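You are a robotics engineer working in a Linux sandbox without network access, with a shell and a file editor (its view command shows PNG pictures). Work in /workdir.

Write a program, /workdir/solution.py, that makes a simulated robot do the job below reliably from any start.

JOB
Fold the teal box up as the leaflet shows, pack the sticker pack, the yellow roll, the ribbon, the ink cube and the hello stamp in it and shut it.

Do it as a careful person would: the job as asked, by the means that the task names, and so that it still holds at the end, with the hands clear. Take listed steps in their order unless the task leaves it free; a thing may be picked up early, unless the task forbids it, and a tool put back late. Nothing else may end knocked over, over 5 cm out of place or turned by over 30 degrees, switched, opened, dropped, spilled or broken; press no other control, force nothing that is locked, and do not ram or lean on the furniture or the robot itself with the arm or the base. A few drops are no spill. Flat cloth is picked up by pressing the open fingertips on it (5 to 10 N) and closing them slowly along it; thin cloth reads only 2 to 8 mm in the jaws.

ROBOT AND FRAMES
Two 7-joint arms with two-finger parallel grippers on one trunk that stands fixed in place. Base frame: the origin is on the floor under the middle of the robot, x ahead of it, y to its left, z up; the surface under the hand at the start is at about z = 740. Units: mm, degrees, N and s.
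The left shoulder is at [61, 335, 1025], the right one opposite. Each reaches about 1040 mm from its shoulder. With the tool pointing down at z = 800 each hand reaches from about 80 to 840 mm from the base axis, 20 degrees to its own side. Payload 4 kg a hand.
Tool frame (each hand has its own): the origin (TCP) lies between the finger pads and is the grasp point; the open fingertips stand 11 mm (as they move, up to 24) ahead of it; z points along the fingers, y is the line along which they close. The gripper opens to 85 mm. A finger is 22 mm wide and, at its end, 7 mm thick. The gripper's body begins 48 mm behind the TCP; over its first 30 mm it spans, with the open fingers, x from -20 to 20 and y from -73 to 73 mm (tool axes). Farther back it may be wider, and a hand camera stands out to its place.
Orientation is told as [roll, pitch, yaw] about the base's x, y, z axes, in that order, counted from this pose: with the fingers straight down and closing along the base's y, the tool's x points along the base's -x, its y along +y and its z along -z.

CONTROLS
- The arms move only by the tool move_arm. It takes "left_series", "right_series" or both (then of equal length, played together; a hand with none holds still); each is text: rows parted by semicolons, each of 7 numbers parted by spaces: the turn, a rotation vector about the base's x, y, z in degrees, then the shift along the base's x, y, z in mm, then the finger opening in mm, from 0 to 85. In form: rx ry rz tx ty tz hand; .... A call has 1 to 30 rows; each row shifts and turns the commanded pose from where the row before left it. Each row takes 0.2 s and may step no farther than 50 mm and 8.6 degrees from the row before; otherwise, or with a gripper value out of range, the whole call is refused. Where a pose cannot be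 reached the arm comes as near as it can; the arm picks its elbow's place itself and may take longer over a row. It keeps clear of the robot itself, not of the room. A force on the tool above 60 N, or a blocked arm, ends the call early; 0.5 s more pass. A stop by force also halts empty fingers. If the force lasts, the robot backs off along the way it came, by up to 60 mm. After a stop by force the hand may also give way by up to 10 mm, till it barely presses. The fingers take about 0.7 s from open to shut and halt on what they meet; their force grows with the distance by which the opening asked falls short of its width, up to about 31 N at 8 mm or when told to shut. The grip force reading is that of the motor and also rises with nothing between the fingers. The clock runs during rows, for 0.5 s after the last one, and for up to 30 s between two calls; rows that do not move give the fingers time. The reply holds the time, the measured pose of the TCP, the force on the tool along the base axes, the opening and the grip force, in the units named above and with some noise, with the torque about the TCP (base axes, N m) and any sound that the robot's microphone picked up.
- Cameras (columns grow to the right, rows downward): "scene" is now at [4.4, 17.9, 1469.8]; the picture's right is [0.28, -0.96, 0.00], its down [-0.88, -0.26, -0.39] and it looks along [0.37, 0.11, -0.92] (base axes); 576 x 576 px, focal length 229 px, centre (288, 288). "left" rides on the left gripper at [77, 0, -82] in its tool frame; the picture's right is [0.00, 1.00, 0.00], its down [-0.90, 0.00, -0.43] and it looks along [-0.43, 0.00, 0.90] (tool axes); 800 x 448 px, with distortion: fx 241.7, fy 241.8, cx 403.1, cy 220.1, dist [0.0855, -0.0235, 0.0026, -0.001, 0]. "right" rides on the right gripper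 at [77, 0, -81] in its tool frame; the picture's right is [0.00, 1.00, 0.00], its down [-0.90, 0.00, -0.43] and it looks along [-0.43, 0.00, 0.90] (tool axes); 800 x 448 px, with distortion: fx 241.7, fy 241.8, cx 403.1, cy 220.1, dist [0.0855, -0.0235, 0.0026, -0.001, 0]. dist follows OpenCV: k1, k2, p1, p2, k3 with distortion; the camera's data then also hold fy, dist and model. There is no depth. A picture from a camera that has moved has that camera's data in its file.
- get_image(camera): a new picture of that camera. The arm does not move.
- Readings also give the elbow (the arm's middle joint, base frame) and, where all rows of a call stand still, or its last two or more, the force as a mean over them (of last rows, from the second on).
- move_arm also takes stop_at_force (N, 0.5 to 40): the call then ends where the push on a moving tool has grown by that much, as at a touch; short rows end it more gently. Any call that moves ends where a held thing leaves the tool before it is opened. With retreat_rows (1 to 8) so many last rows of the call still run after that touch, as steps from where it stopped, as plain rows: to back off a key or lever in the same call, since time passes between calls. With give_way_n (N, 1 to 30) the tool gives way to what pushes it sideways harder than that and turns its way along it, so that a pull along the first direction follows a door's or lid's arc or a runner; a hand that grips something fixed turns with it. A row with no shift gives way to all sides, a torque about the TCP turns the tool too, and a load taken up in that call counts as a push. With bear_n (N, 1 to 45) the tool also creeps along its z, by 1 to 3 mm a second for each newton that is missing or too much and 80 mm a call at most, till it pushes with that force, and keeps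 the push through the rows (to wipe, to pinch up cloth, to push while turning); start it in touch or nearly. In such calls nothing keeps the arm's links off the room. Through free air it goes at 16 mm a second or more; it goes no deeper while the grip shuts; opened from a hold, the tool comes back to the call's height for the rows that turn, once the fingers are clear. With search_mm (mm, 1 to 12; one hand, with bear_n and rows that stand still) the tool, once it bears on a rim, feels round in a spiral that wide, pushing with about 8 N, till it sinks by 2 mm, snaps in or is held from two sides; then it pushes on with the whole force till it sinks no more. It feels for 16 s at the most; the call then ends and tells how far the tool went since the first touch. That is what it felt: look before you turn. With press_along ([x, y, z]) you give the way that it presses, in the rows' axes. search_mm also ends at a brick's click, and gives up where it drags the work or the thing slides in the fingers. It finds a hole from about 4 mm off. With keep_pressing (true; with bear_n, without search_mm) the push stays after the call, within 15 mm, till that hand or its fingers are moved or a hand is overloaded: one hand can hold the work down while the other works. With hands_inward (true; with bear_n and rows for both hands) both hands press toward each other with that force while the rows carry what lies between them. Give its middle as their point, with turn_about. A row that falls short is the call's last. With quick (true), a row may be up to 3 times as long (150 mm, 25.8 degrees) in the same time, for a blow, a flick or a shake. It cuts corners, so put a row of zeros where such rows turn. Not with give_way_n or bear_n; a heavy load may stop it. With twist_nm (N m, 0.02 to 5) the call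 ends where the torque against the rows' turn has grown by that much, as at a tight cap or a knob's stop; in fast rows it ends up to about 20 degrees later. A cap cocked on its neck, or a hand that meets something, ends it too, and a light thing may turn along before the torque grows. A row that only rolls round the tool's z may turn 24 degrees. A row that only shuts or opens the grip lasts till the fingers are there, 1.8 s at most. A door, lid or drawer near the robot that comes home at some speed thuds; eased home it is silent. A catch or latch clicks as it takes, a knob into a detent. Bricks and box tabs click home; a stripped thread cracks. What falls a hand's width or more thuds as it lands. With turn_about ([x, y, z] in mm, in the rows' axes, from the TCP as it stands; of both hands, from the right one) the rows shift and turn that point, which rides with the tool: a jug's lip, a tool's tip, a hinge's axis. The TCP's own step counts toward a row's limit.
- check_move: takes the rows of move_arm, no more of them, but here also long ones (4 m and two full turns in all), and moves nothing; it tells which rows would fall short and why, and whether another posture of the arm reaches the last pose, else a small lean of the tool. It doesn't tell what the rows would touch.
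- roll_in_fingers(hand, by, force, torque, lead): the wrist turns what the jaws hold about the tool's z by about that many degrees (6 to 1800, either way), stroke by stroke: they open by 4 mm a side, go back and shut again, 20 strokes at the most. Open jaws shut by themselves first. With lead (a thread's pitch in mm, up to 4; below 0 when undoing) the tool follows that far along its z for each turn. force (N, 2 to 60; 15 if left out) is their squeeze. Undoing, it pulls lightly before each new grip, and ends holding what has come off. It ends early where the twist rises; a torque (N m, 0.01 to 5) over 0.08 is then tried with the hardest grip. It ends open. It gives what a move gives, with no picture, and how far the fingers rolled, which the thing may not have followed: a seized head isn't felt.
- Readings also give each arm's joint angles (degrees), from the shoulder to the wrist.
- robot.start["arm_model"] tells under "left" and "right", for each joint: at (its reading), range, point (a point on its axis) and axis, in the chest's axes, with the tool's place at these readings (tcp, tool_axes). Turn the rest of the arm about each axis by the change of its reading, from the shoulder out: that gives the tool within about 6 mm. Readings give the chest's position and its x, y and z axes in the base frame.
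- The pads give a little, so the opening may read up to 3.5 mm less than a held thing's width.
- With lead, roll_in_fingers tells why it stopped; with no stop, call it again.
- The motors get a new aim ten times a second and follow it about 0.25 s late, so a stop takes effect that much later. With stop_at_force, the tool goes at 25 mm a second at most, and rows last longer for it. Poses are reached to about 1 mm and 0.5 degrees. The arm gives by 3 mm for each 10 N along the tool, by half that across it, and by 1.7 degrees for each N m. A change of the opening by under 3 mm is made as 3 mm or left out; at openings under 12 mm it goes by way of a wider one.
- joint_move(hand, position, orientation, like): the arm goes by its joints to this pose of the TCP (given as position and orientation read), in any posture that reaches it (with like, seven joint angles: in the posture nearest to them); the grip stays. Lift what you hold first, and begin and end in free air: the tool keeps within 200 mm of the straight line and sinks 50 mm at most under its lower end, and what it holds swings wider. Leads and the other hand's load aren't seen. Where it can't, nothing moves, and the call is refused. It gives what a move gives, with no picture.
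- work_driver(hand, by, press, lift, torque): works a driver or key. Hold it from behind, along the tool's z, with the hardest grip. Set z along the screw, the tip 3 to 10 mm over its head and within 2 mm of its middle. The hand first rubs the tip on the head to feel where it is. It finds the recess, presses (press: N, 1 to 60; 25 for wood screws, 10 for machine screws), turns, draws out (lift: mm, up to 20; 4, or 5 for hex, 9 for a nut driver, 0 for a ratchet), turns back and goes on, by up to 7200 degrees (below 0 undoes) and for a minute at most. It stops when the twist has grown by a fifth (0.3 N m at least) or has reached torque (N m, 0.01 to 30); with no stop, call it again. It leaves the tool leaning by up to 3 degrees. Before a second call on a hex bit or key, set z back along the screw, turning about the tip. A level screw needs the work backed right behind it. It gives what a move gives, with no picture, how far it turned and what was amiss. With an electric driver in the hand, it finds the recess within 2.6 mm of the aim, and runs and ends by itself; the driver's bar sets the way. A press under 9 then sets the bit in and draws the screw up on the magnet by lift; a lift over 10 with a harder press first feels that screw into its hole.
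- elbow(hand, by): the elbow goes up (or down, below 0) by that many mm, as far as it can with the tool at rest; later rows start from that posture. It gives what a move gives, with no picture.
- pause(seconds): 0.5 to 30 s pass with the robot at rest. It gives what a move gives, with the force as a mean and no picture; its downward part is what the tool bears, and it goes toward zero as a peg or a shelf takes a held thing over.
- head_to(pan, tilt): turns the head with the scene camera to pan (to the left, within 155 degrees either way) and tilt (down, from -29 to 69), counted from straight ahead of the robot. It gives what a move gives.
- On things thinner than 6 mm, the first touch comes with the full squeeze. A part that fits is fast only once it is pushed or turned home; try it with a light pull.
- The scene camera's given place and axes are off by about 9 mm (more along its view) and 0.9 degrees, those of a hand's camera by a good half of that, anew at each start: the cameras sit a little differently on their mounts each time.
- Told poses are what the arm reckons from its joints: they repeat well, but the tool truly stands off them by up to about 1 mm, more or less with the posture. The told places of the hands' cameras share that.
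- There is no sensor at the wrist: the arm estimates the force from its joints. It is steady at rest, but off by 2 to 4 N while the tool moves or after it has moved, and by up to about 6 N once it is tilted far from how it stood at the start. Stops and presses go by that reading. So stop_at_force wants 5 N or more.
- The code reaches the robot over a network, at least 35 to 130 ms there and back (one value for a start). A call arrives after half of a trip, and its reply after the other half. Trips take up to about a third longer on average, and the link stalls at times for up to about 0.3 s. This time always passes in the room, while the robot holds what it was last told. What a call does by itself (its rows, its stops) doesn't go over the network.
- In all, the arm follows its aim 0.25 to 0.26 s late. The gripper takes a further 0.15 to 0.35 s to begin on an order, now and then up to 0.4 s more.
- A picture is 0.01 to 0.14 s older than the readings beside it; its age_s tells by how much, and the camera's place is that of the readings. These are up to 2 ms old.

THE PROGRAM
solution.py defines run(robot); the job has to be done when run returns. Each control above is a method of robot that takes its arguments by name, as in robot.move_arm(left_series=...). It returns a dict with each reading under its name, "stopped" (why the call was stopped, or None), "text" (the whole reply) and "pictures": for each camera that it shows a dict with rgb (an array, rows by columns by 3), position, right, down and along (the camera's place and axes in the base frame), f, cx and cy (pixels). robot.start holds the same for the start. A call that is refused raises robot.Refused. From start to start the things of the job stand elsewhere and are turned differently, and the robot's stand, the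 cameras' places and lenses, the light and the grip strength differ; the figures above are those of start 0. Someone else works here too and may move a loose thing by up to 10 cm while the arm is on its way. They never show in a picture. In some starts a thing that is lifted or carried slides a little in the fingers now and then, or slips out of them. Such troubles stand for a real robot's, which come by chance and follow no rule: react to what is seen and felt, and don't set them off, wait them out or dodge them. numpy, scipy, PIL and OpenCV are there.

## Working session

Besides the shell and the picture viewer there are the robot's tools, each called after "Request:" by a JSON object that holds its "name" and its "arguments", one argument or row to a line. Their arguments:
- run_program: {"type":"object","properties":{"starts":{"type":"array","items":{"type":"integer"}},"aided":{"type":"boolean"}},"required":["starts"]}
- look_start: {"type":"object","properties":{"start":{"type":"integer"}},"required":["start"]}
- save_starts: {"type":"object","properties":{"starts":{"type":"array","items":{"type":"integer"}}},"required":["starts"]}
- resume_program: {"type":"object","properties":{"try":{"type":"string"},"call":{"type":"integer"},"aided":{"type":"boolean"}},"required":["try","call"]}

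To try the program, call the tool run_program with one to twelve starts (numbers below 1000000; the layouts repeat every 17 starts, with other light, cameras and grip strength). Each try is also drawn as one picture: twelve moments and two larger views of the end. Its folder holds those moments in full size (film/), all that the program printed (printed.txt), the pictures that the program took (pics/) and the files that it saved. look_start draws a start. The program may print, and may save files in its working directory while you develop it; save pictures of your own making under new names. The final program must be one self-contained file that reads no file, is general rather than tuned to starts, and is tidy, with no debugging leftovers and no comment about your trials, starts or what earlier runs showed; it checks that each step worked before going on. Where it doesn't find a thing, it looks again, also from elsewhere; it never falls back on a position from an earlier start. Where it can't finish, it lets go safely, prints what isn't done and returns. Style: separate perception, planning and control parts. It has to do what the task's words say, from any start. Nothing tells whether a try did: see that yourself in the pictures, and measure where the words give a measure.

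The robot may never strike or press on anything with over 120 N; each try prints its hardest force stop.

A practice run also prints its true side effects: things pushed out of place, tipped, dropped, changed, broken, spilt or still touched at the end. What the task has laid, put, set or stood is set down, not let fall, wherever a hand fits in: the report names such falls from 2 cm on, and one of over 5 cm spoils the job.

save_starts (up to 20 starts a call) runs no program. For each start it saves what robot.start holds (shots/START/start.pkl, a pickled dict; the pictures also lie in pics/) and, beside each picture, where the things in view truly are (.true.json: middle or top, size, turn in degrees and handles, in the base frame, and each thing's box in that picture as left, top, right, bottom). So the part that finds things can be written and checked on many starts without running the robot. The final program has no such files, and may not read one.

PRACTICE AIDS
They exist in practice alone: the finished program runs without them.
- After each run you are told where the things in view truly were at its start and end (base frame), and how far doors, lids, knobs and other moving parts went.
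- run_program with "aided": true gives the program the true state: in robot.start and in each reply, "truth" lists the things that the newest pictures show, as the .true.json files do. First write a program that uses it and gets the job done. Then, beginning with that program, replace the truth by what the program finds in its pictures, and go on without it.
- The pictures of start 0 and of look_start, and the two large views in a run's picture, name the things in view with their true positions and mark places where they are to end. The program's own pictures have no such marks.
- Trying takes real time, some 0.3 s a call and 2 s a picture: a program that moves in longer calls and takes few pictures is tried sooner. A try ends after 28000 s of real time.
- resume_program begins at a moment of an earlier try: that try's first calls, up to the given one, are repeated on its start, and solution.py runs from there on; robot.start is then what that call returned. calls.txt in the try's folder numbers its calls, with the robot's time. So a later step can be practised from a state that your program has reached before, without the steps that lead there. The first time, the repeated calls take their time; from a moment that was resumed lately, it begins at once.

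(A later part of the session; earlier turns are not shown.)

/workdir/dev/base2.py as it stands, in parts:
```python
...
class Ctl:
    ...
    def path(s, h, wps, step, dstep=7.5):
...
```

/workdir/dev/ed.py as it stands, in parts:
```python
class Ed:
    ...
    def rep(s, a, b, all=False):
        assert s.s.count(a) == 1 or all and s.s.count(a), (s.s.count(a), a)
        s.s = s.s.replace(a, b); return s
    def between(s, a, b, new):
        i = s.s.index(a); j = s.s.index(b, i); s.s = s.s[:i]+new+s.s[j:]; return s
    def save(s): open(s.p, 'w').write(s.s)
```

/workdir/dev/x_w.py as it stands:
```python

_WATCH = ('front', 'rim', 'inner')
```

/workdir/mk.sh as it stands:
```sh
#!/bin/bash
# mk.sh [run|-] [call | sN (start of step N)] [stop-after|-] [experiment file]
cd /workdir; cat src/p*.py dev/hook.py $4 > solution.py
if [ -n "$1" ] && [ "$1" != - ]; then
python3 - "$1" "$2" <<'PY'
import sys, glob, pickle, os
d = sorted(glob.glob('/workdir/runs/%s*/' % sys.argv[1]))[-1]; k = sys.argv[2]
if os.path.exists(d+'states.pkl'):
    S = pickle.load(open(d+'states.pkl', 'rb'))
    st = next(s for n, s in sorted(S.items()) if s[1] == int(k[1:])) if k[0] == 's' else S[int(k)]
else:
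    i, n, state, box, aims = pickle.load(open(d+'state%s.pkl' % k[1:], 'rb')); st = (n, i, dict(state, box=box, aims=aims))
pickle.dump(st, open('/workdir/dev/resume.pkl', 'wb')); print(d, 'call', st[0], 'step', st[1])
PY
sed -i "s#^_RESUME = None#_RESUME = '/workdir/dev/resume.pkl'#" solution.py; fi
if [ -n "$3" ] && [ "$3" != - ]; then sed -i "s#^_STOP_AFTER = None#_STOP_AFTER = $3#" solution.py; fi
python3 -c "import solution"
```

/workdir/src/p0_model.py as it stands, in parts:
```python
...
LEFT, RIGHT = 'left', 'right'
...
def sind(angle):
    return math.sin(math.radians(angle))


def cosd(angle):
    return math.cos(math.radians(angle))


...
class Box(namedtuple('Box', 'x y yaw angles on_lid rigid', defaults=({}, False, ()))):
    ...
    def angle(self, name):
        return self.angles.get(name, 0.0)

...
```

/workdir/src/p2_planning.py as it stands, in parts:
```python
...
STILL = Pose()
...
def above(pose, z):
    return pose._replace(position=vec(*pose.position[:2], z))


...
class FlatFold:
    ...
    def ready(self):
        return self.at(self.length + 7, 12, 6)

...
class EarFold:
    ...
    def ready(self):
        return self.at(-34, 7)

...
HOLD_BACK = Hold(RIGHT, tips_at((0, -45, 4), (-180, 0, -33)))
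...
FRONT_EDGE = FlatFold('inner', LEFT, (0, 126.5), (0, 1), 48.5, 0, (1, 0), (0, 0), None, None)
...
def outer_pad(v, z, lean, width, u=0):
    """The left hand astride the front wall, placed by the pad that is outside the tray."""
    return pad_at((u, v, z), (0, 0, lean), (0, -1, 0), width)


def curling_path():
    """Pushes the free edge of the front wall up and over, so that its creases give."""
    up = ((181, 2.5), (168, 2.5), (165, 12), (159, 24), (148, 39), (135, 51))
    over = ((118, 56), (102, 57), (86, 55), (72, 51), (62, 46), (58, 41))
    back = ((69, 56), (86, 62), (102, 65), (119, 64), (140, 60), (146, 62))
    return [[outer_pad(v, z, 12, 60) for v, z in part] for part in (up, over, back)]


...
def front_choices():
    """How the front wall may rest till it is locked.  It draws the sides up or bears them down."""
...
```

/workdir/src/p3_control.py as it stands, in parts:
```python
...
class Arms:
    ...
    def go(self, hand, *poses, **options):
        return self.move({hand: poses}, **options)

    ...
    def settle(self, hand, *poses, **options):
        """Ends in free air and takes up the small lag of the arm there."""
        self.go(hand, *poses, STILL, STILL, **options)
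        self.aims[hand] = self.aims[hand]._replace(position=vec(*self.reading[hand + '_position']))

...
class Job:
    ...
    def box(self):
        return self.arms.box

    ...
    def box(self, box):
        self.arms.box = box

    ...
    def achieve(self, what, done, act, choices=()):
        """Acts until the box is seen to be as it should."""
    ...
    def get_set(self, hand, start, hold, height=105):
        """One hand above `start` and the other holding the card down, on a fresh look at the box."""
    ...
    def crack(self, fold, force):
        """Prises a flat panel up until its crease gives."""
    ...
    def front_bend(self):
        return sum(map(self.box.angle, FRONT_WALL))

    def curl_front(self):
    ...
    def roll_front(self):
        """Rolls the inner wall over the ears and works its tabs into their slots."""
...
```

Request:
{"name": "run_program", "arguments": {
  "starts": [35,41,45,46,47,48],
  "aided": true
}}

```text
start 35: the program ran to its end; ended at 873 s after 373 calls; force stops 0; side effects: none; picture: runs/066_start35/film.png
truly, at the start (base frame, mm): teal box middle [402.0, -199.0, 741.0], turned 170.0 degrees; sticker pack middle [590.0, 133.0, 748.0], turned -83.0 degrees; teal box inside top [401.0, -201.0, 743.0], turned 170.0 degrees; yellow roll middle [290.0, 123.0, 751.0], turned -173.0 degrees; ribbon middle [481.0, 64.0, 749.0], turned 157.0 degrees; ink cube middle [654.0, 103.0, 749.0], turned 2.0 degrees; hello stamp middle [401.0, 202.0, 750.0], turned -180.0 degrees; black thumb nut middle [500.0, 400.0, 867.0], turned -90.0 degrees; white drive gear middle [500.0, 400.0, 853.0], turned -90.0 degrees; orange collar middle [500.0, 400.0, 841.0], turned -90.0 degrees; ball bearing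 middle [500.0, 400.0, 829.0], turned -90.0 degrees; brass sleeve middle [500.0, 400.0, 815.0], turned -90.0 degrees; new roller middle [450.0, 280.0, 754.0], turned -90.0 degrees; green guide wheel middle [500.0, 400.0, 801.0], turned -90.0 degrees; teal box leaflet middle [696.0, -181.0, 873.0], turned -92.0 degrees; worn roller middle [500.0, 400.0, 782.0], turned -90.0 degrees
truly, at the end (base frame, mm): teal box inside top [417.0, -231.0, 743.0], turned -178.0 degrees; teal box wall top middle [414.0, -151.0, 787.0], turned to 80.8 degrees (shut 90.0, open 0.0); teal box front wall middle [414.0, -148.0, 764.0], turned to 89.4 degrees (shut 90.0, open 0.0); teal box inner wall middle [414.0, -155.0, 765.0], turned to 98.2 degrees (shut 90.0, open 0.0); teal box lid flap middle [415.0, -159.0, 768.0], turned to 87.2 degrees (shut 90.0, open 0.0); teal box left front ear middle [473.0, -149.0, 764.0], turned to 89.6 degrees (shut 90.0, open 0.0); teal box back wall middle [419.0, -312.0, 764.0], turned to 87.7 degrees (shut 90.0, open 0.0); teal box lid middle [417.0, -236.0, 786.0], turned to 92.4 degrees (shut 90.0, open 0.0); teal box left back ear middle [480.0, -306.0, 764.0], turned to 89.6 degrees (shut 90.0, open 0.0); teal box right lid wing middle [336.0, -236.0, 769.0], turned to 92.6 degrees (shut 90.0, open 0.0); teal box left lid wing middle [496.0, -231.0, 769.0], turned to 99.0 degrees (shut 90.0, open 0.0); teal box right side middle [330.0, -232.0, 764.0], turned to 89.1 degrees (shut 90.0, open 0.0); teal box left side middle [503.0, -227.0, 764.0], turned to 89.1 degrees (shut 90.0, open 0.0); teal box leaflet middle [696.0, -181.0, 873.0], turned -92.0 degrees; new roller middle [450.0, 280.0, 754.0], turned -90.0 degrees
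truly, parts that move: teal box lid turns from 90 (shut) to 0 (open) degrees: 0 at the start, -0.2 to 92.4 on the way, 92.4 at the end; teal box back wall turns from 90 (shut) to 0 (open) degrees: -0 at the start, -0.5 to 91 on the way, 87.7 at the end; teal box inner wall turns from 90 (shut) to 0 (open) degrees: 0 at the start, 0 to 122.4 on the way, 98.2 at the end; teal box wall top turns from 90 (shut) to 0 (open) degrees: -0 at the start, -0 to 82.1 on the way, 80.8 at the end; teal box right lid wing turns from 90 (shut) to 0 (open) degrees: 0 at the start, 0 to 165 on the way, 92.6 at the end; teal box front wall turns from 90 (shut) to 0 (open) degrees: -0 at the start, -0.2 to 108.9 on the way, 89.4 at the end; teal box left lid wing turns from 90 (shut) to 0 (open) degrees: 0 at the start, 0 to 170.9 on the way, 99 at the end; teal box right back ear turns from 90 (shut) to 0 (open) degrees: 0 at the start, -49.4 to 155.6 on the way, 89.6 at the end
done t=873

start 41: the program ran to its end; ended at 770 s after 338 calls; force stops 0; side effects: none; picture: runs/066_start41/film.png
truly, at the start (base frame, mm): teal box middle [487.0, -228.0, 741.0], turned -170.0 degrees; sticker pack middle [530.0, 92.0, 748.0], turned 71.0 degrees; teal box inside top [487.0, -230.0, 743.0], turned -170.0 degrees; yellow roll middle [452.0, 56.0, 751.0], turned -86.0 degrees; ribbon middle [379.0, 234.0, 749.0], turned -18.0 degrees; ink cube middle [567.0, -10.0, 749.0], turned -45.0 degrees; hello stamp middle [606.0, 186.0, 750.0], turned -82.0 degrees; black thumb nut middle [550.0, 400.0, 867.0], turned -90.0 degrees; white drive gear middle [550.0, 400.0, 853.0], turned -90.0 degrees; orange collar middle [550.0, 400.0, 841.0], turned -90.0 degrees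; ball bearing middle [550.0, 400.0, 829.0], turned -90.0 degrees; brass sleeve middle [550.0, 400.0, 815.0], turned -90.0 degrees; new roller middle [500.0, 280.0, 754.0], turned -90.0 degrees; green guide wheel middle [550.0, 400.0, 801.0], turned -90.0 degrees; worn roller middle [550.0, 400.0, 782.0], turned -90.0 degrees; teal box front wall middle [469.0, -125.0, 741.0], turned to -0.0 degrees (shut 90.0, open 0.0)
truly, at the end (base frame, mm): teal box middle [445.0, -223.0, 741.0], turned -179.0 degrees; teal box inside top [445.0, -224.0, 743.0], turned -179.0 degrees; teal box wall top middle [444.0, -144.0, 787.0], turned to 79.3 degrees (shut 90.0, open 0.0); teal box front wall middle [444.0, -141.0, 764.0], turned to 89.5 degrees (shut 90.0, open 0.0); teal box lid flap middle [444.0, -152.0, 770.0], turned to 87.5 degrees (shut 90.0, open 0.0); teal box inner wall middle [444.0, -148.0, 766.0], turned to 99.6 degrees (shut 90.0, open 0.0); teal box left front ear middle [502.0, -143.0, 764.0], turned to 89.6 degrees (shut 90.0, open 0.0); teal box back wall middle [447.0, -305.0, 764.0], turned to 87.5 degrees (shut 90.0, open 0.0); teal box lid middle [445.0, -230.0, 787.0], turned to 92.0 degrees (shut 90.0, open 0.0); teal box left back ear middle [508.0, -300.0, 764.0], turned to 89.3 degrees (shut 90.0, open 0.0); teal box right lid wing middle [364.0, -228.0, 770.0], turned to 90.9 degrees (shut 90.0, open 0.0); teal box left lid wing middle [527.0, -225.0, 770.0], turned to 91.0 degrees (shut 90.0, open 0.0); teal box right side middle [358.0, -224.0, 764.0], turned to 89.0 degrees (shut 90.0, open 0.0); teal box left side middle [532.0, -221.0, 764.0], turned to 89.0 degrees (shut 90.0, open 0.0); teal box leaflet middle [755.0, -190.0, 873.0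], turned -88.0 degrees; new roller middle [500.0, 280.0, 754.0], turned -90.0 degrees
truly, parts that move: teal box front wall turns from 90 (shut) to 0 (open) degrees: -0 at the start, -0.2 to 90.7 on the way, 89.5 at the end; teal box lid turns from 90 (shut) to 0 (open) degrees: 0 at the start, -0.3 to 92 on the way, 92 at the end; teal box back wall turns from 90 (shut) to 0 (open) degrees: -0 at the start, -0.8 to 91.4 on the way, 87.5 at the end; teal box inner wall turns from 90 (shut) to 0 (open) degrees: 0 at the start, 0 to 123.7 on the way, 99.6 at the end; teal box right lid wing turns from 90 (shut) to 0 (open) degrees: 0 at the start, 0 to 162.5 on the way, 90.9 at the end; teal box wall top turns from 90 (shut) to 0 (open) degrees: -0 at the start, -0 to 80.8 on the way, 79.3 at the end; teal box right back ear turns from 90 (shut) to 0 (open) degrees: 0 at the start, -46 to 154.8 on the way, 89.3 at the end; teal box left lid wing turns from 90 (shut) to 0 (open) degrees: 0 at the start, 0 to 163.2 on the way, 91 at the end
packing the sticker pack: it is not between the fingers
done t=770

start 45: the program ran to its end; ended at 714 s after 324 calls; force stops 0; side effects: none; picture: runs/066_start45/film.png
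truly, at the start (base frame, mm): teal box middle [414.0, -60.0, 741.0], turned -179.0 degrees; sticker pack middle [435.0, 315.0, 748.0], turned 164.0 degrees; teal box inside top [414.0, -61.0, 743.0], turned -179.0 degrees; yellow roll middle [379.0, 221.0, 751.0], turned 50.0 degrees; ribbon middle [534.0, 251.0, 749.0], turned -29.0 degrees; ink cube middle [320.0, 315.0, 749.0], turned 119.0 degrees; hello stamp middle [255.0, 129.0, 750.0], turned 14.0 degrees; black thumb nut middle [450.0, 500.0, 867.0], turned -90.0 degrees; white drive gear middle [450.0, 500.0, 853.0], turned -90.0 degrees; green guide wheel middle [450.0, 500.0, 801.0], turned -90.0 degrees; teal box left side middle [523.0, -57.0, 741.0], turned to 0.0 degrees (shut 90.0, open 0.0); teal box front wall middle [411.0, 44.0, 741.0], turned to -0.0 degrees (shut 90.0, open 0.0); teal box leaflet middle [680.0, -11.0, 873.0], turned -91.0 degrees; worn roller middle [450.0, 500.0, 782.0], turned -90.0 degrees; teal box left front ear middle [520.0, 50.0, 741.0], turned to -0.0 degrees (shut 90.0, open 0.0); teal box back wall middle [417.0, -164.0, 741.0], turned to -0.0 degrees (shut 90.0, open 0.0)
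truly, at the end (base frame, mm): teal box middle [396.0, -232.0, 741.0], turned -178.0 degrees; teal box inside top [396.0, -234.0, 743.0], turned -178.0 degrees; teal box wall top middle [394.0, -154.0, 787.0], turned to 80.4 degrees (shut 90.0, open 0.0); teal box front wall middle [394.0, -151.0, 764.0], turned to 89.4 degrees (shut 90.0, open 0.0); teal box lid flap middle [394.0, -162.0, 771.0], turned to 87.9 degrees (shut 90.0, open 0.0); teal box inner wall middle [394.0, -158.0, 765.0], turned to 98.6 degrees (shut 90.0, open 0.0); teal box left front ear middle [452.0, -152.0, 765.0], turned to 89.6 degrees (shut 90.0, open 0.0); teal box back wall middle [398.0, -315.0, 764.0], turned to 87.4 degrees (shut 90.0, open 0.0); teal box lid middle [396.0, -239.0, 788.0], turned to 91.5 degrees (shut 90.0, open 0.0); teal box left back ear middle [460.0, -309.0, 764.0], turned to 89.3 degrees (shut 90.0, open 0.0); teal box left lid wing middle [476.0, -234.0, 771.0], turned to 98.4 degrees (shut 90.0, open 0.0); teal box right lid wing middle [315.0, -238.0, 771.0], turned to 91.6 degrees (shut 90.0, open 0.0); teal box left side middle [483.0, -230.0, 764.0], turned to 89.0 degrees (shut 90.0, open 0.0); teal box right side middle [309.0, -235.0, 764.0], turned to 89.0 degrees (shut 90.0, open 0.0); teal box leaflet middle [680.0, -11.0, 873.0], turned -91.0 degrees
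truly, parts that move: teal box left side turns from 90 (shut) to 0 (open) degrees: 0 at the start, 0 to 150.2 on the way, 89 at the end; teal box front wall turns from 90 (shut) to 0 (open) degrees: -0 at the start, -0.2 to 90.6 on the way, 89.4 at the end; teal box left front ear turns from 90 (shut) to 0 (open) degrees: -0 at the start, -41.7 to 150.4 on the way, 89.6 at the end; teal box back wall turns from 90 (shut) to 0 (open) degrees: -0 at the start, -0.4 to 91.1 on the way, 87.4 at the end; teal box inner wall turns from 90 (shut) to 0 (open) degrees: 0 at the start, 0 to 125 on the way, 98.6 at the end; teal box wall top turns from 90 (shut) to 0 (open) degrees: -0 at the start, -0 to 81.6 on the way, 80.4 at the end; teal box lid turns from 90 (shut) to 0 (open) degrees: 0 at the start, -0.4 to 91.5 on the way, 91.5 at the end; teal box left lid wing turns from 90 (shut) to 0 (open) degrees: 0 at the start, 0 to 170.2 on the way, 98.4 at the end
done t=714

start 46: the program ran to its end; ended at 422 s after 160 calls; force stops 0; side effects: none; picture: runs/066_start46/film.png
truly, at the start (base frame, mm): teal box middle [408.0, -196.0, 741.0], turned 156.0 degrees; sticker pack middle [478.0, 44.0, 748.0], turned 147.0 degrees; teal box inside top [407.0, -198.0, 743.0], turned 156.0 degrees; yellow roll middle [325.0, 239.0, 751.0], turned -113.0 degrees; ribbon middle [500.0, 256.0, 749.0], turned 90.0 degrees; ink cube middle [299.0, 4.0, 749.0], turned 15.0 degrees; hello stamp middle [351.0, 89.0, 750.0], turned 57.0 degrees; teal box left side middle [507.0, -241.0, 741.0], turned to 0.0 degrees (shut 90.0, open 0.0); black thumb nut middle [500.0, 450.0, 867.0], turned -90.0 degrees; teal box left front ear middle [551.0, -144.0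, 741.0], turned to -0.0 degrees (shut 90.0, open 0.0); teal box leaflet middle [729.0, -140.0, 873.0], turned -90.0 degrees; white drive gear middle [500.0, 450.0, 853.0], turned -90.0 degrees; teal box front wall middle [450.0, -101.0, 741.0], turned to -0.0 degrees (shut 90.0, open 0.0); orange collar middle [500.0, 450.0, 841.0], turned -90.0 degrees; teal box wall top middle [461.0, -78.0, 741.0], turned to -0.0 degrees (shut 90.0, open 0.0); teal box left back ear middle [464.0, -336.0, 741.0], turned to 0.0 degrees (shut 90.0, open 0.0)
truly, at the end (base frame, mm): teal box middle [425.0, -236.0, 741.0], turned 179.0 degrees; sticker pack middle [478.0, 44.0, 748.0], turned 147.0 degrees; teal box inside top [425.0, -238.0, 743.0], turned 179.0 degrees; yellow roll middle [325.0, 239.0, 751.0], turned -113.0 degrees; ribbon middle [500.0, 256.0, 749.0], turned 90.0 degrees; ink cube middle [299.0, 4.0, 749.0], turned 15.0 degrees; hello stamp middle [351.0, 89.0, 750.0], turned 57.0 degrees; teal box inner wall middle [426.0, -97.0, 773.0], turned to 13.2 degrees (shut 90.0, open 0.0); teal box right back ear middle [359.0, -314.0, 768.0], turned to 88.1 degrees (shut 90.0, open 0.0); teal box wall top middle [426.0, -108.0, 750.0], turned to 45.5 degrees (shut 90.0, open 0.0); teal box left back ear middle [491.0, -316.0, 769.0], turned to 87.2 degrees (shut 90.0, open 0.0); teal box left front ear middle [490.0, -156.0, 770.0], turned to 84.2 degrees (shut 90.0, open 0.0); teal box right front ear middle [364.0, -154.0, 768.0], turned to 83.4 degrees (shut 90.0, open 0.0); teal box front wall middle [426.0, -132.0, 744.0], turned to 6.9 degrees (shut 90.0, open 0.0); teal box back wall middle [424.0, -340.0, 742.0], turned to 0.2 degrees (shut 90.0, open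 0.0); teal box right side middle [335.0, -235.0, 764.0], turned to 80.7 degrees (shut 90.0, open 0.0)
truly, parts that move: teal box left side turns from 90 (shut) to 0 (open) degrees: 0 at the start, 0 to 148.9 on the way, 75.9 at the end; teal box left front ear turns from 90 (shut) to 0 (open) degrees: -0 at the start, -36.4 to 150.1 on the way, 84.2 at the end; teal box front wall turns from 90 (shut) to 0 (open) degrees: -0 at the start, -0.1 to 14 on the way, 6.9 at the end; teal box wall top turns from 90 (shut) to 0 (open) degrees: -0 at the start, -0 to 51.3 on the way, 45.5 at the end; teal box left back ear turns from 90 (shut) to 0 (open) degrees: 0 at the start, -36.3 to 155 on the way, 87.2 at the end; teal box lid turns from 90 (shut) to 0 (open) degrees: -0 at the start, -0.2 to -0 on the way, -0.2 at the end; teal box back wall turns from 90 (shut) to 0 (open) degrees: -0 at the start, -0 to 0.4 on the way, 0.2 at the end; teal box inner wall turns from 90 (shut) to 0 (open) degrees: 0 at the start, 0 to 32 on the way, 13.2 at the end
Stopped at the front wall raising the front wall did not work

start 47: the program ran to its end; ended at 827 s after 360 calls; force stops 0; side effects: none; picture: runs/066_start47/film.png
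truly, at the start (base frame, mm): teal box middle [374.0, -216.0, 741.0], turned -173.0 degrees; sticker pack middle [414.0, 206.0, 748.0], turned 61.0 degrees; teal box inside top [374.0, -218.0, 743.0], turned -173.0 degrees; yellow roll middle [475.0, -36.0, 751.0], turned 17.0 degrees; ribbon middle [324.0, 239.0, 749.0], turned -87.0 degrees; ink cube middle [481.0, 41.0, 749.0], turned -17.0 degrees; hello stamp middle [305.0, 64.0, 750.0], turned -106.0 degrees; black thumb nut middle [500.0, 400.0, 867.0], turned -90.0 degrees; white drive gear middle [500.0, 400.0, 853.0], turned -90.0 degrees; orange collar middle [500.0, 400.0, 841.0], turned -90.0 degrees; new roller middle [450.0, 280.0, 754.0], turned -90.0 degrees; ball bearing middle [500.0, 400.0, 829.0], turned -90.0 degrees; brass sleeve middle [500.0, 400.0, 815.0], turned -90.0 degrees; green guide wheel middle [500.0, 400.0, 801.0], turned -90.0 degrees; worn roller middle [500.0, 400.0, 782.0], turned -90.0 degrees; feed spindle leaflet middle [729.0, 400.0, 873.0], turned -90.0 degrees
truly, at the end (base frame, mm): teal box middle [421.0, -226.0, 741.0], turned -179.0 degrees; teal box inside top [421.0, -228.0, 743.0], turned -179.0 degrees; teal box wall top middle [419.0, -148.0, 787.0], turned to 81.1 degrees (shut 90.0, open 0.0); teal box front wall middle [419.0, -144.0, 764.0], turned to 89.4 degrees (shut 90.0, open 0.0); teal box inner wall middle [419.0, -151.0, 765.0], turned to 97.9 degrees (shut 90.0, open 0.0); teal box lid flap middle [419.0, -156.0, 769.0], turned to 87.4 degrees (shut 90.0, open 0.0); teal box left front ear middle [477.0, -146.0, 764.0], turned to 89.6 degrees (shut 90.0, open 0.0); teal box back wall middle [423.0, -309.0, 764.0], turned to 87.6 degrees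 (shut 90.0, open 0.0); teal box lid middle [421.0, -233.0, 787.0], turned to 92.2 degrees (shut 90.0, open 0.0); teal box left back ear middle [484.0, -303.0, 764.0], turned to 89.9 degrees (shut 90.0, open 0.0); teal box right lid wing middle [342.0, -232.0, 770.0], turned to 99.6 degrees (shut 90.0, open 0.0); teal box left lid wing middle [500.0, -228.0, 770.0], turned to 98.3 degrees (shut 90.0, open 0.0); teal box right side middle [334.0, -228.0, 764.0], turned to 89.1 degrees (shut 90.0, open 0.0); teal box left side middle [507.0, -224.0, 764.0], turned to 89.1 degrees (shut 90.0, open 0.0); teal box leaflet middle [716.0, -228.0, 873.0], turned -94.0 degrees; new roller middle [450.0, 280.0, 754.0], turned -90.0 degrees
truly, parts that move: teal box lid turns from 90 (shut) to 0 (open) degrees: 0 at the start, -0.5 to 92.2 on the way, 92.2 at the end; teal box inner wall turns from 90 (shut) to 0 (open) degrees: 0 at the start, 0 to 103.4 on the way, 97.9 at the end; teal box wall top turns from 90 (shut) to 0 (open) degrees: -0 at the start, -0 to 98 on the way, 81.1 at the end; teal box back wall turns from 90 (shut) to 0 (open) degrees: -0 at the start, -0.1 to 91.4 on the way, 87.6 at the end; teal box front wall turns from 90 (shut) to 0 (open) degrees: -0 at the start, -0.2 to 90.7 on the way, 89.4 at the end; teal box left lid wing turns from 90 (shut) to 0 (open) degrees: 0 at the start, 0 to 169.4 on the way, 98.3 at the end; teal box right lid wing turns from 90 (shut) to 0 (open) degrees: 0 at the start, 0 to 171.5 on the way, 99.6 at the end; teal box lid flap turns from 90 (shut) to 0 (open) degrees: 0 at the start, 0 to 112.4 on the way, 87.4 at the end
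shutting the lid: the front wall is not held down
done t=827

start 48: the program ran to its end; ended at 396 s after 151 calls; force stops 0; side effects: none; picture: runs/066_start48/film.png
truly, at the start (base frame, mm): teal box middle [493.0, -213.0, 741.0], turned 179.0 degrees; sticker pack middle [442.0, 82.0, 748.0], turned -137.0 degrees; teal box inside top [493.0, -215.0, 743.0], turned 179.0 degrees; yellow roll middle [559.0, 100.0, 751.0], turned 87.0 degrees; ribbon middle [347.0, 65.0, 749.0], turned 105.0 degrees; ink cube middle [412.0, 184.0, 749.0], turned 37.0 degrees; hello stamp middle [506.0, 185.0, 750.0], turned -159.0 degrees; black thumb nut middle [550.0, 400.0, 867.0], turned -90.0 degrees; white drive gear middle [550.0, 400.0, 853.0], turned -90.0 degrees; orange collar middle [550.0, 400.0, 841.0], turned -90.0 degrees; ball bearing middle [550.0, 400.0, 829.0], turned -90.0 degrees; brass sleeve middle [550.0, 400.0, 815.0], turned -90.0 degrees; green guide wheel middle [550.0, 400.0, 801.0], turned -90.0 degrees; worn roller middle [550.0, 400.0, 782.0], turned -90.0 degrees; new roller middle [500.0, 280.0, 754.0], turned -90.0 degrees; feed spindle leaflet middle [779.0, 400.0, 873.0], turned -90.0 degrees
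truly, at the end (base frame, mm): teal box middle [445.0, -235.0, 741.0], turned 179.0 degrees; sticker pack middle [442.0, 82.0, 748.0], turned -137.0 degrees; teal box inside top [445.0, -236.0, 743.0], turned 179.0 degrees; yellow roll middle [559.0, 100.0, 751.0], turned 87.0 degrees; ribbon middle [347.0, 65.0, 749.0], turned 105.0 degrees; ink cube middle [412.0, 184.0, 749.0], turned 37.0 degrees; hello stamp middle [506.0, 185.0, 750.0], turned -159.0 degrees; teal box inner wall middle [447.0, -95.0, 773.0], turned to 9.4 degrees (shut 90.0, open 0.0); teal box wall top middle [447.0, -106.0, 750.0], turned to 48.7 degrees (shut 90.0, open 0.0); teal box left back ear middle [511.0, -315.0, 769.0], turned to 86.6 degrees (shut 90.0, open 0.0); teal box right back ear middle [378.0, -313.0, 768.0], turned to 88.1 degrees (shut 90.0, open 0.0); teal box left front ear middle [510.0, -155.0, 770.0], turned to 86.0 degrees (shut 90.0, open 0.0); teal box right front ear middle [384.0, -153.0, 769.0], turned to 85.4 degrees (shut 90.0, open 0.0); teal box front wall middle [447.0, -130.0, 744.0], turned to 7.2 degrees (shut 90.0, open 0.0); teal box back wall middle [444.0, -339.0, 742.0], turned to 0.1 degrees (shut 90.0, open 0.0); teal box right side middle [355.0, -233.0, 764.0], turned to 79.2 degrees (shut 90.0, open 0.0)
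truly, parts that move: teal box lid turns from 90 (shut) to 0 (open) degrees: 0 at the start, -0.3 to 0 on the way, -0.2 at the end; teal box back wall turns from 90 (shut) to 0 (open) degrees: -0 at the start, -0 to 0.4 on the way, 0.1 at the end; teal box inner wall turns from 90 (shut) to 0 (open) degrees: 0 at the start, 0 to 25.3 on the way, 9.4 at the end; teal box wall top turns from 90 (shut) to 0 (open) degrees: -0 at the start, -0 to 54.3 on the way, 48.7 at the end; teal box left lid wing turns from 90 (shut) to 0 (open) degrees: 0 at the start, 0 to 0 on the way, 0 at the end; teal box right lid wing turns from 90 (shut) to 0 (open) degrees: 0 at the start, 0 to 0 on the way, 0 at the end; teal box front wall turns from 90 (shut) to 0 (open) degrees: -0 at the start, -0.1 to 13.8 on the way, 7.2 at the end; teal box left back ear turns from 90 (shut) to 0 (open) degrees: 0 at the start, -28.6 to 154 on the way, 86.6 at the end
Stopped at the front wall raising the front wall did not work
```

```bash
cd /workdir; cat lg.sh sum.sh; cat /tmp/ball_lid.txt; for r in 066_start46 066_start48; do echo == $r; awk '/===== 3/{f=1} f' runs/$r/log.txt | grep -E " M |!!|=====" | cut -c1-250; done
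```

```text
#!/bin/bash
# lg.sh run [all] [from] [to]
f=$(ls -d /workdir/runs/$1*/ | tail -1)log.txt
if [ "$2" = all ]; then awk -v a=${3:-0} -v b=${4:-9999} '$1>=a && $1<=b' $f | grep -v get_image | sed 's/\. / /g; s/\.\]/]/g; s/  */ /g; s/\[ /[/g; s/-0\([] ]\)/0\1/g'; else grep -v '^[0-9]* t[0-9]*   \.' $f | awk -v a=${3:-0} -v b=${4:-9999} '$1>=a && $1<=b' | sed 's/  */ /g; s/\[ /[/g'; fi | cut -c1-${W:-260}
#!/bin/bash
# sum.sh run-prefix : step times, setbacks, last measure
for d in /workdir/runs/$1*/; do echo "## $(basename $d)"; awk '/=====/{printf "%s@%s ", $4, $1} END{print ""}' $d/log.txt; grep '!!' $d/log.txt | cut -c1-170; grep ' M ' $d/log.txt | tail -1 | sed 's/  */ /g; s/.*err/err/' | cut -c1-220; done
057_start23 399 back [179.3  178.79 185.82   0.76  13.94]
064_start29 356 back [179.8  185.14 185.14   0.62  20.24]
16 old 1.6778768511737328 1 new 2.12975892705589 time 13.924983352422714
== 066_start46
110 t233 ===== 3 the front wall
123 t270 M 0.74 0.64 all 0.73 [ 425.6 -236.2   -0.6] err [-0.4 -0.2  0.4] fs 76/76 ns 82/81 ffe 83/84 fbe 88/87 nfe 83/84 nbe 88/88 front 7/6 rim 36/41 inner 12/13
130 t299 M 0.73 0.64 all 0.72 [ 425.6 -236.    -0.6] err [-0.4 -0.   0.4] fs 76/76 ns 82/81 ffe 83/84 fbe 88/87 nfe 82/84 nbe 88/88 front 8/7 rim 37/43 inner 13/13
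137 t324 M 0.74 0.64 all 0.73 [ 425.6 -236.    -0.6] err [-0.4  0.   0.4] fs 76/76 ns 82/81 ffe 82/84 fbe 88/87 nfe 82/84 nbe 88/88 front 8/7 rim 37/44 inner 13/13
144 t353 M 0.73 0.62 all 0.72 [ 425.5 -235.9   -0.6] err [-0.5  0.1  0.4] fs 76/76 ns 82/81 ffe 83/84 fbe 88/87 nfe 82/83 nbe 88/88 front 8/7 rim 37/44 inner 13/13
151 t381 M 0.73 0.64 all 0.72 [ 425.4 -235.8   -0.6] err [-0.6  0.2  0.4] fs 76/76 ns 82/81 ffe 83/84 fbe 88/87 nfe 83/83 nbe 88/88 front 8/7 rim 37/45 inner 13/13
158 t408 M 0.72 0.63 all 0.72 [ 425.4 -235.8   -0.6] err [-0.6  0.2  0.4] fs 76/76 ns 82/81 ffe 82/84 fbe 87/87 nfe 82/83 nbe 88/88 front 9/7 rim 37/46 inner 13/13
158 t408 !! Stopped at the front wall raising the front wall did not work
== 066_start48
100 t214 ===== 3 the front wall
114 t248 M 0.72 0.58 all 0.70 [ 446.4 -233.4   -0.7] err [0.4 1.6 0.3] fs 77/77 ns 80/79 ffe 87/86 fbe 87/87 nfe 87/86 nbe 88/88 front 8/7 rim 36/45 inner 12/9
121 t278 M 0.72 0.59 all 0.70 [ 446.6 -233.1   -0.8] err [0.6 1.9 0.2] fs 77/77 ns 80/79 ffe 86/86 fbe 87/87 nfe 87/86 nbe 89/88 front 9/7 rim 37/46 inner 13/9
128 t303 M 0.71 0.58 all 0.69 [ 446.5 -232.9   -0.7] err [0.5 1.1 0.3] fs 77/77 ns 80/79 ffe 87/86 fbe 87/87 nfe 87/85 nbe 90/88 front 9/7 rim 37/47 inner 13/9
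135 t327 M 0.72 0.59 all 0.70 [ 446.7 -232.8   -0.8] err [0.7 1.2 0.2] fs 77/77 ns 80/79 ffe 87/86 fbe 87/87 nfe 87/85 nbe 89/88 front 9/7 rim 37/48 inner 13/9
142 t356 M 0.73 0.60 all 0.71 [ 446.7 -232.8   -0.7] err [0.7 1.2 0.3] fs 77/77 ns 80/79 ffe 87/86 fbe 87/87 nfe 87/85 nbe 89/88 front 9/7 rim 37/48 inner 13/9
149 t383 M 0.71 0.62 all 0.70 [ 446.7 -232.7   -0.7] err [-0.3  1.3  0.3] fs 77/77 ns 80/79 ffe 87/86 fbe 87/87 nfe 87/85 nbe 88/88 front 9/7 rim 37/49 inner 13/9
149 t383 !! Stopped at the front wall raising the front wall did not work
```

```bash
cd /workdir; for d in runs/05[4-9]* runs/06*; do s=$(awk '/===== 3/{f=1} /===== 4/{f=0} f' $d/log.txt 2>/dev/null| grep -E " M .*front [0-9]" | sed -E 's/.*front ([-0-9]+\/[-0-9]+) rim ([-0-9]+\/[-0-9]+) inner ([-0-9]+\/[-0-9]+).*/[\1 \2 \3]/' | grep '^\[' | tr '\n' ' '); [ -n "$s" ] && echo "$(basename $d) $s" | cut -c1-230; done
```

```text
055_start110 [34/34 27/48 32/12] [86/90 80/79 97/100] 
055_start18 [23/24 55/53 10/10] [54/52 42/57 72/54] [89/89 81/80 97/99] 
055_start36 [36/41 51/7 9/49] [55/52 55/33 50/72] [56/52 56/34 50/72] [56/52 56/35 50/72] [56/52 52/36 72/72] 
055_start54 [36/34 56/46 11/13] [86/89 80/81 97/98] 
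055_start73 [32/33 53/38 8/20] [89/89 81/80 97/99] 
055_start92 [32/33 54/48 6/12] [87/90 79/80 97/99] 
056_start36 [36/42 44/1 12/52] [92/89 82/83 98/96] 
057_start17 [58/55 41/13 9/8] [56/57 54/51 8/10] [87/90 80/80 97/99] 
057_start21 [37/39 9/4 50/52] [91/89 82/81 98/98] 
057_start23 [57/54 55/13 50/10] [58/56 26/14 32/45] [91/89 82/82 98/97] 
057_start26 [35/40 50/5 9/51] [91/89 82/83 98/96] 
057_start28 [37/41 52/8 7/48] [92/89 82/81 98/98] 
064_start17 [58/55 25/12 30/8] [56/57 54/52 9/10] [87/90 80/80 98/99] 
064_start27 [37/40 53/9 7/48] [92/89 81/81 98/98] 
064_start29 [36/39 27/5 31/52] [91/89 81/83 98/96] 
064_start30 [35/34 54/48 10/10] [91/89 81/86 98/93] 
064_start32 [34/34 27/46 32/13] [87/89 80/80 98/99] 
064_start33 [31/36 53/6 8/52] [91/89 81/82 98/97] 
065_start34 [59/55 25/13 72/11] [58/56 55/15 10/48] [92/89 81/81 98/98] 
065_start35 [90/40 81/43 98/12] 
065_start41 [35/39 52/5 9/52] [91/89 81/81 98/98] 
065_start42 [29/29 25/51 30/10] [50/52 42/57 30/58] [93/89 81/85 98/94] 
065_start43 [38/39 7/5 49/52] [91/89 81/81 98/98] 
065_start44 [37/40 25/4 30/51] [91/89 81/82 98/97] 
066_start35 [53/56 19/11 9/12] [57/56 48/12 8/50] [92/89 81/82 98/97] 
066_start41 [35/38 51/10 9/47] [91/89 81/81 98/98] 
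066_start45 [37/37 6/5 52/51] [91/89 81/82 98/97] 
066_start46 [7/6 36/41 12/13] [8/7 37/43 13/13] [8/7 37/44 13/13] [8/7 37/44 13/13] [8/7 37/45 13/13] [9/7 37/46 13/13] 
066_start47 [37/39 49/43 8/13] [88/89 80/80 98/99] 
066_start48 [8/7 36/45 12/9] [9/7 37/46 13/9] [9/7 37/47 13/9] [9/7 37/48 13/9] [9/7 37/48 13/9] [9/7 37/49 13/9] 
```

```bash
cd /workdir; W=200 ./lg.sh 066_start46 all 110 131; cat dev/x_curl.py | head -40
```

```text
110 t233 M 0.75 0.70 all 0.76 [425.4 -236 -0.5] err [-0.6 0 0.5] fs 76/76 ns 80/81 ffe 83/84 fbe 88/87 nfe 82/84 nbe 88/88
110 t233 ===== 3 the front wall
111 t243 travel 1515 l [-54 114 125] F[-3 0 -4] w0.0 r [0 -59 23] F[-1 -2 37] w0.0 front=0.1 rim=0.0 inner=-0.0 
112 t244 fly 1376 l [-1 154 125] F[1 -2 -2] w60.3 r [0 -59 23] F[-1 -1 37] w0.0 front=0.1 rim=0.0 inner=-0.0 
113 t246 crack 1598 l [-1 154 50] F[-2 -1 -1] w60.3 r [0 -59 23] F[-1 -1 37] w0.0 front=0.1 rim=0.0 inner=-0.0 
114 t247 crack 1599 l [-1 154 34] F[-1 -1 -1] w60.3 r [0 -59 23] F[-1 -1 37] w0.0 front=0.1 rim=0.0 inner=-0.0 
115 t249 crack 1601 l [-1 146 22] F[-2 6 4] w61.9 r [0 -59 23] F[-1 -2 37] w0.0 front=0.0 rim=0.0 inner=-0.0 
116 t251 crack 1602 l [0 144 20] F[-5 17 7] w64.0 r [0 -59 23] F[-4 -14 38] w0.0 front=-0.0 rim=0.0 inner=-0.0 
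117 t255 crack 1608 l [0 135 47] F[-3 19 6] w64.5 r [0 -59 23] F[-3 -14 38] w0.0 front=-0.1 rim=14.3 inner=21.7 
118 t257 crack 1609 l [-2 148 37] F[-1 -1 -2] w60.3 r [0 -59 23] F[-1 -1 38] w0.0 front=1.0 rim=1.2 inner=7.1 
119 t262 act 1683 l [0 111 76] F[-4 3 -1] w61.1 r [0 -59 23] F[-1 -1 38] w0.0 front=12.5 rim=33.6 inner=32.0 
120 t266 act 1684 l [1 32 66] F[-1 1 -1] w60.3 r [0 -59 23] F[-1 -2 38] w0.0 front=6.2 rim=41.4 inner=32.0 
121 t270 act 1685 l [0 120 125] F[-1 -2 -3] w60.3 r [0 -59 23] F[-1 -1 37] w0.0 front=6.2 rim=41.4 inner=12.7 
123 t270 M 0.74 0.64 all 0.73 [425.6 -236.2 -0.6] err [-0.4 -0.2 0.4] fs 76/76 ns 82/81 ffe 83/84 fbe 88/87 nfe 83/84 nbe 88/88 front 7/6 rim 36/41 inner 12/13
124 t284 fly 1376 l [-1 154 126] F[0 -3 -2] w60.3 r [0 -59 23] F[-1 -1 38] w0.0 front=6.2 rim=41.4 inner=12.7 
125 t287 act 1681 l [-1 154 34] F[-1 -1 -1] w60.3 r [0 -59 23] F[-1 -1 38] w0.0 front=6.2 rim=41.4 inner=12.7 
126 t291 act 1683 l [1 110 76] F[1 -1 -4] w60.3 r [0 -59 23] F[-1 -1 38] w0.0 front=14.0 rim=49.3 inner=14.9 
127 t295 act 1684 l [1 33 66] F[0 0 -2] w60.3 r [0 -59 23] F[-1 -1 38] w0.0 front=6.7 rim=42.7 inner=14.9 
128 t299 act 1685 l [1 121 126] F[-1 -2 -3] w60.3 r [0 -59 23] F[-1 -1 38] w0.0 front=6.7 rim=42.7 inner=13.1 
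130 t299 M 0.73 0.64 all 0.72 [425.6 -236 -0.6] err [-0.4 0 0.4] fs 76/76 ns 82/81 ffe 83/84 fbe 88/87 nfe 82/84 nbe 88/88 front 8/7 rim 37/43 inner 13/13
131 t309 fly 1376 l [-1 155 125] F[0 -3 -2] w60.3 r [0 -59 23] F[-1 -1 38] w0.0 front=6.7 rim=42.7 inner=13.1 

_WATCH = ('front', 'rim', 'inner', 'far side')
def experiment(job, arms):
    up = ((181, 2.5, 60), (168, 2.5, 60), (165, 12, 60), (159, 24, 60), (148, 39, 60), (136, 52, 60))
    over = ((121, 63, 50), (103, 71, 40), (84, 74, 32), (66, 73, 32), (52, 67, 32), (44, 56, 32), (43, 45, 32), (46, 37, 32))
    back = ((44, 56, 32), (54, 70, 32), (76, 76, 50), (102, 74, 60), (125, 66, 60), (146, 62, 60))
    up, over, back = [[outer_pad(v, z, 12, w) for v, z, w in part] for part in (up, over, back)]
    arms.go(LEFT, *up, step=5)
    for p in over: arms.go(LEFT, p, step=8)
    arms.go(LEFT, *[STILL]*4)
    arms.go(LEFT, *back, above(back[-1], 125), step=12)
    job.measure(choices=front_choices())
    job.roll_front()
```

```bash
cd /workdir; cat dev/ed.py; python3 - <<'E'
import sys; sys.path.insert(0,'/workdir/dev')
from ed import Ed
e=Ed(2)
e.rep('''def rolling_path():''','''def raising_path():
    """Gets under the front wall and raises it, where only the creases beyond it have given."""
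    under = ((165, 8), (136, 5), (127, 6))
    up = [(81 + 42 * cosd(angle), 1.5 + 42 * sind(angle)) for angle in range(15, 80, 8)]
    back = ((112, 34), (135, 24), (172, 30))
    return [[outer_pad(v, z, 30, 60) for v, z in part] for part in (under, up, back)]


def rolling_path():''')
e.rep("cracked = itertools.product((0, 8), (0, 10, 36), (0, 12))","cracked = itertools.product((0, 8), (0, 10, 36, 50), (0, 12, 45))")
e.save()
e=Ed(3)
e.between('''    def curl_front(self):''','''    def roll_front(self):''','''    def curl_front(self):
        def act(attempt):
            first, second, back = raising_path() if self.front_bend() > 40 else curling_path()
            start = first[0] if self.front_bend() > 40 else FRONT_EDGE.ready()
            self.get_set(LEFT, start, HOLD_BACK, 125)
            if self.front_bend() < 10:
                self.crack(FRONT_EDGE, 19 + 3 * attempt)
            else:
                self.arms.settle(LEFT, start, step=15)
            self.arms.go(LEFT, *first, step=5)
            self.arms.go(LEFT, *second, *[STILL] * 6, step=8)
            self.arms.go(LEFT, *back, above(back[-1], 125), step=12)

        self.achieve('raising the front wall', lambda: self.box.angle('front') > 20 and self.front_bend() > 60, act,
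                     front_choices())

''')
e.save()
E
grep -n "def curl_front" -A22 src/p3_control.py; ./mk.sh 066_start46 124 3 dev/x_w.py
```

```text
class Ed:
    def __init__(s, n): s.p = [f for f in __import__('glob').glob('/workdir/src/p%d*.py' % n)][0]; s.s = open(s.p).read()
    def rep(s, a, b, all=False):
        assert s.s.count(a) == 1 or all and s.s.count(a), (s.s.count(a), a)
        s.s = s.s.replace(a, b); return s
    def between(s, a, b, new):
        i = s.s.index(a); j = s.s.index(b, i); s.s = s.s[:i]+new+s.s[j:]; return s
    def save(s): open(s.p, 'w').write(s.s)
419:    def curl_front(self):
420-        def act(attempt):
421-            first, second, back = raising_path() if self.front_bend() > 40 else curling_path()
422-            start = first[0] if self.front_bend() > 40 else FRONT_EDGE.ready()
423-            self.get_set(LEFT, start, HOLD_BACK, 125)
424-            if self.front_bend() < 10:
425-                self.crack(FRONT_EDGE, 19 + 3 * attempt)
426-            else:
427-                self.arms.settle(LEFT, start, step=15)
428-            self.arms.go(LEFT, *first, step=5)
429-            self.arms.go(LEFT, *second, *[STILL] * 6, step=8)
430-            self.arms.go(LEFT, *back, above(back[-1], 125), step=12)
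431-
432-        self.achieve('raising the front wall', lambda: self.box.angle('front') > 20 and self.front_bend() > 60, act,
433-                     front_choices())
434-
435-    def roll_front(self):
436-        """Rolls the inner wall over the ears and works its tabs into their slots."""
437-        doubled = []
438-
439-        def act(_):
440-            arms, clicks = self.arms, self.arms.clicks + 2
441-            (start,), over, down = rolling_path()
/workdir/runs/066_start46/ call 124 step 3
```

```bash
cd /workdir; sed -i 's/    back = ((112, 34), (135, 24), (172, 30))/    back = ((104, 37), (116, 36), (140, 78))/' src/p2_planning.py; ./mk.sh 066_start46 124 3 dev/x_w.py
```

```text
/workdir/runs/066_start46/ call 124 step 3
```

Request:
{"name": "resume_program", "arguments": {
  "try": "066_start46",
  "call": 124,
  "aided": true
}}

```text
start 46: the program ran to its end; ended at 345 s after 27 calls; force stops 0; side effects: order is still touched; picture: runs/067_start46/film.png
truly, at the start (base frame, mm): teal box middle [408.0, -196.0, 741.0], turned 156.0 degrees; sticker pack middle [478.0, 44.0, 748.0], turned 147.0 degrees; teal box inside top [407.0, -198.0, 743.0], turned 156.0 degrees; yellow roll middle [325.0, 239.0, 751.0], turned -113.0 degrees; ribbon middle [500.0, 256.0, 749.0], turned 90.0 degrees; ink cube middle [299.0, 4.0, 749.0], turned 15.0 degrees; hello stamp middle [351.0, 89.0, 750.0], turned 57.0 degrees; teal box left side middle [507.0, -241.0, 741.0], turned to 0.0 degrees (shut 90.0, open 0.0); black thumb nut middle [500.0, 450.0, 867.0], turned -90.0 degrees; teal box left front ear middle [551.0, -144.0, 741.0], turned to -0.0 degrees (shut 90.0, open 0.0); teal box leaflet middle [729.0, -140.0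, 873.0], turned -90.0 degrees; white drive gear middle [500.0, 450.0, 853.0], turned -90.0 degrees; teal box front wall middle [450.0, -101.0, 741.0], turned to -0.0 degrees (shut 90.0, open 0.0); orange collar middle [500.0, 450.0, 841.0], turned -90.0 degrees; teal box wall top middle [461.0, -78.0, 741.0], turned to -0.0 degrees (shut 90.0, open 0.0); teal box left back ear middle [464.0, -336.0, 741.0], turned to 0.0 degrees (shut 90.0, open 0.0)
truly, at the end (base frame, mm): teal box middle [426.0, -236.0, 741.0], turned 179.0 degrees; sticker pack middle [478.0, 44.0, 748.0], turned 147.0 degrees; teal box inside top [426.0, -238.0, 743.0], turned 179.0 degrees; yellow roll middle [325.0, 239.0, 751.0], turned -113.0 degrees; ribbon middle [500.0, 256.0, 749.0], turned 90.0 degrees; ink cube middle [299.0, 4.0, 749.0], turned 15.0 degrees; hello stamp middle [351.0, 89.0, 750.0], turned 57.0 degrees; teal box back wall middle [425.0, -340.0, 741.0], turned to 0.3 degrees (shut 90.0, open 0.0); teal box left back ear middle [487.0, -316.0, 764.0], turned to 87.2 degrees (shut 90.0, open 0.0); teal box right back ear middle [364.0, -314.0, 764.0], turned to 88.1 degrees (shut 90.0, open 0.0); teal box left side middle [513.0, -237.0, 764.0], turned to 88.7 degrees (shut 90.0, open 0.0); teal box right side middle [339.0, -235.0, 764.0], turned to 88.7 degrees (shut 90.0, open 0.0); teal box wall top middle [427.0, -157.0, 787.0], turned to 80.4 degrees (shut 90.0, open 0.0); teal box right front ear middle [368.0, -157.0, 765.0], turned to 89.6 degrees (shut 90.0, open 0.0); teal box front wall middle [427.0, -154.0, 764.0], turned to 89.4 degrees (shut 90.0, open 0.0); teal box inner wall middle [427.0, -161.0, 765.0], turned to 98.6 degrees (shut 90.0, open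 0.0)
truly, parts that move: teal box left side turns from 90 (shut) to 0 (open) degrees: 0 at the start, 0 to 148.9 on the way, 88.7 at the end; teal box left front ear turns from 90 (shut) to 0 (open) degrees: -0 at the start, -36.4 to 150.1 on the way, 89.6 at the end; teal box front wall turns from 90 (shut) to 0 (open) degrees: -0 at the start, -0.1 to 90.7 on the way, 89.4 at the end; teal box wall top turns from 90 (shut) to 0 (open) degrees: -0 at the start, -0 to 97 on the way, 80.4 at the end; teal box left back ear turns from 90 (shut) to 0 (open) degrees: 0 at the start, -36.3 to 155 on the way, 87.2 at the end; teal box lid turns from 90 (shut) to 0 (open) degrees: -0 at the start, -0.2 to -0 on the way, -0.2 at the end; teal box back wall turns from 90 (shut) to 0 (open) degrees: -0 at the start, -0 to 0.3 on the way, 0.3 at the end; teal box inner wall turns from 90 (shut) to 0 (open) degrees: 0 at the start, 0 to 108.8 on the way, 98.6 at the end
done t=345
```

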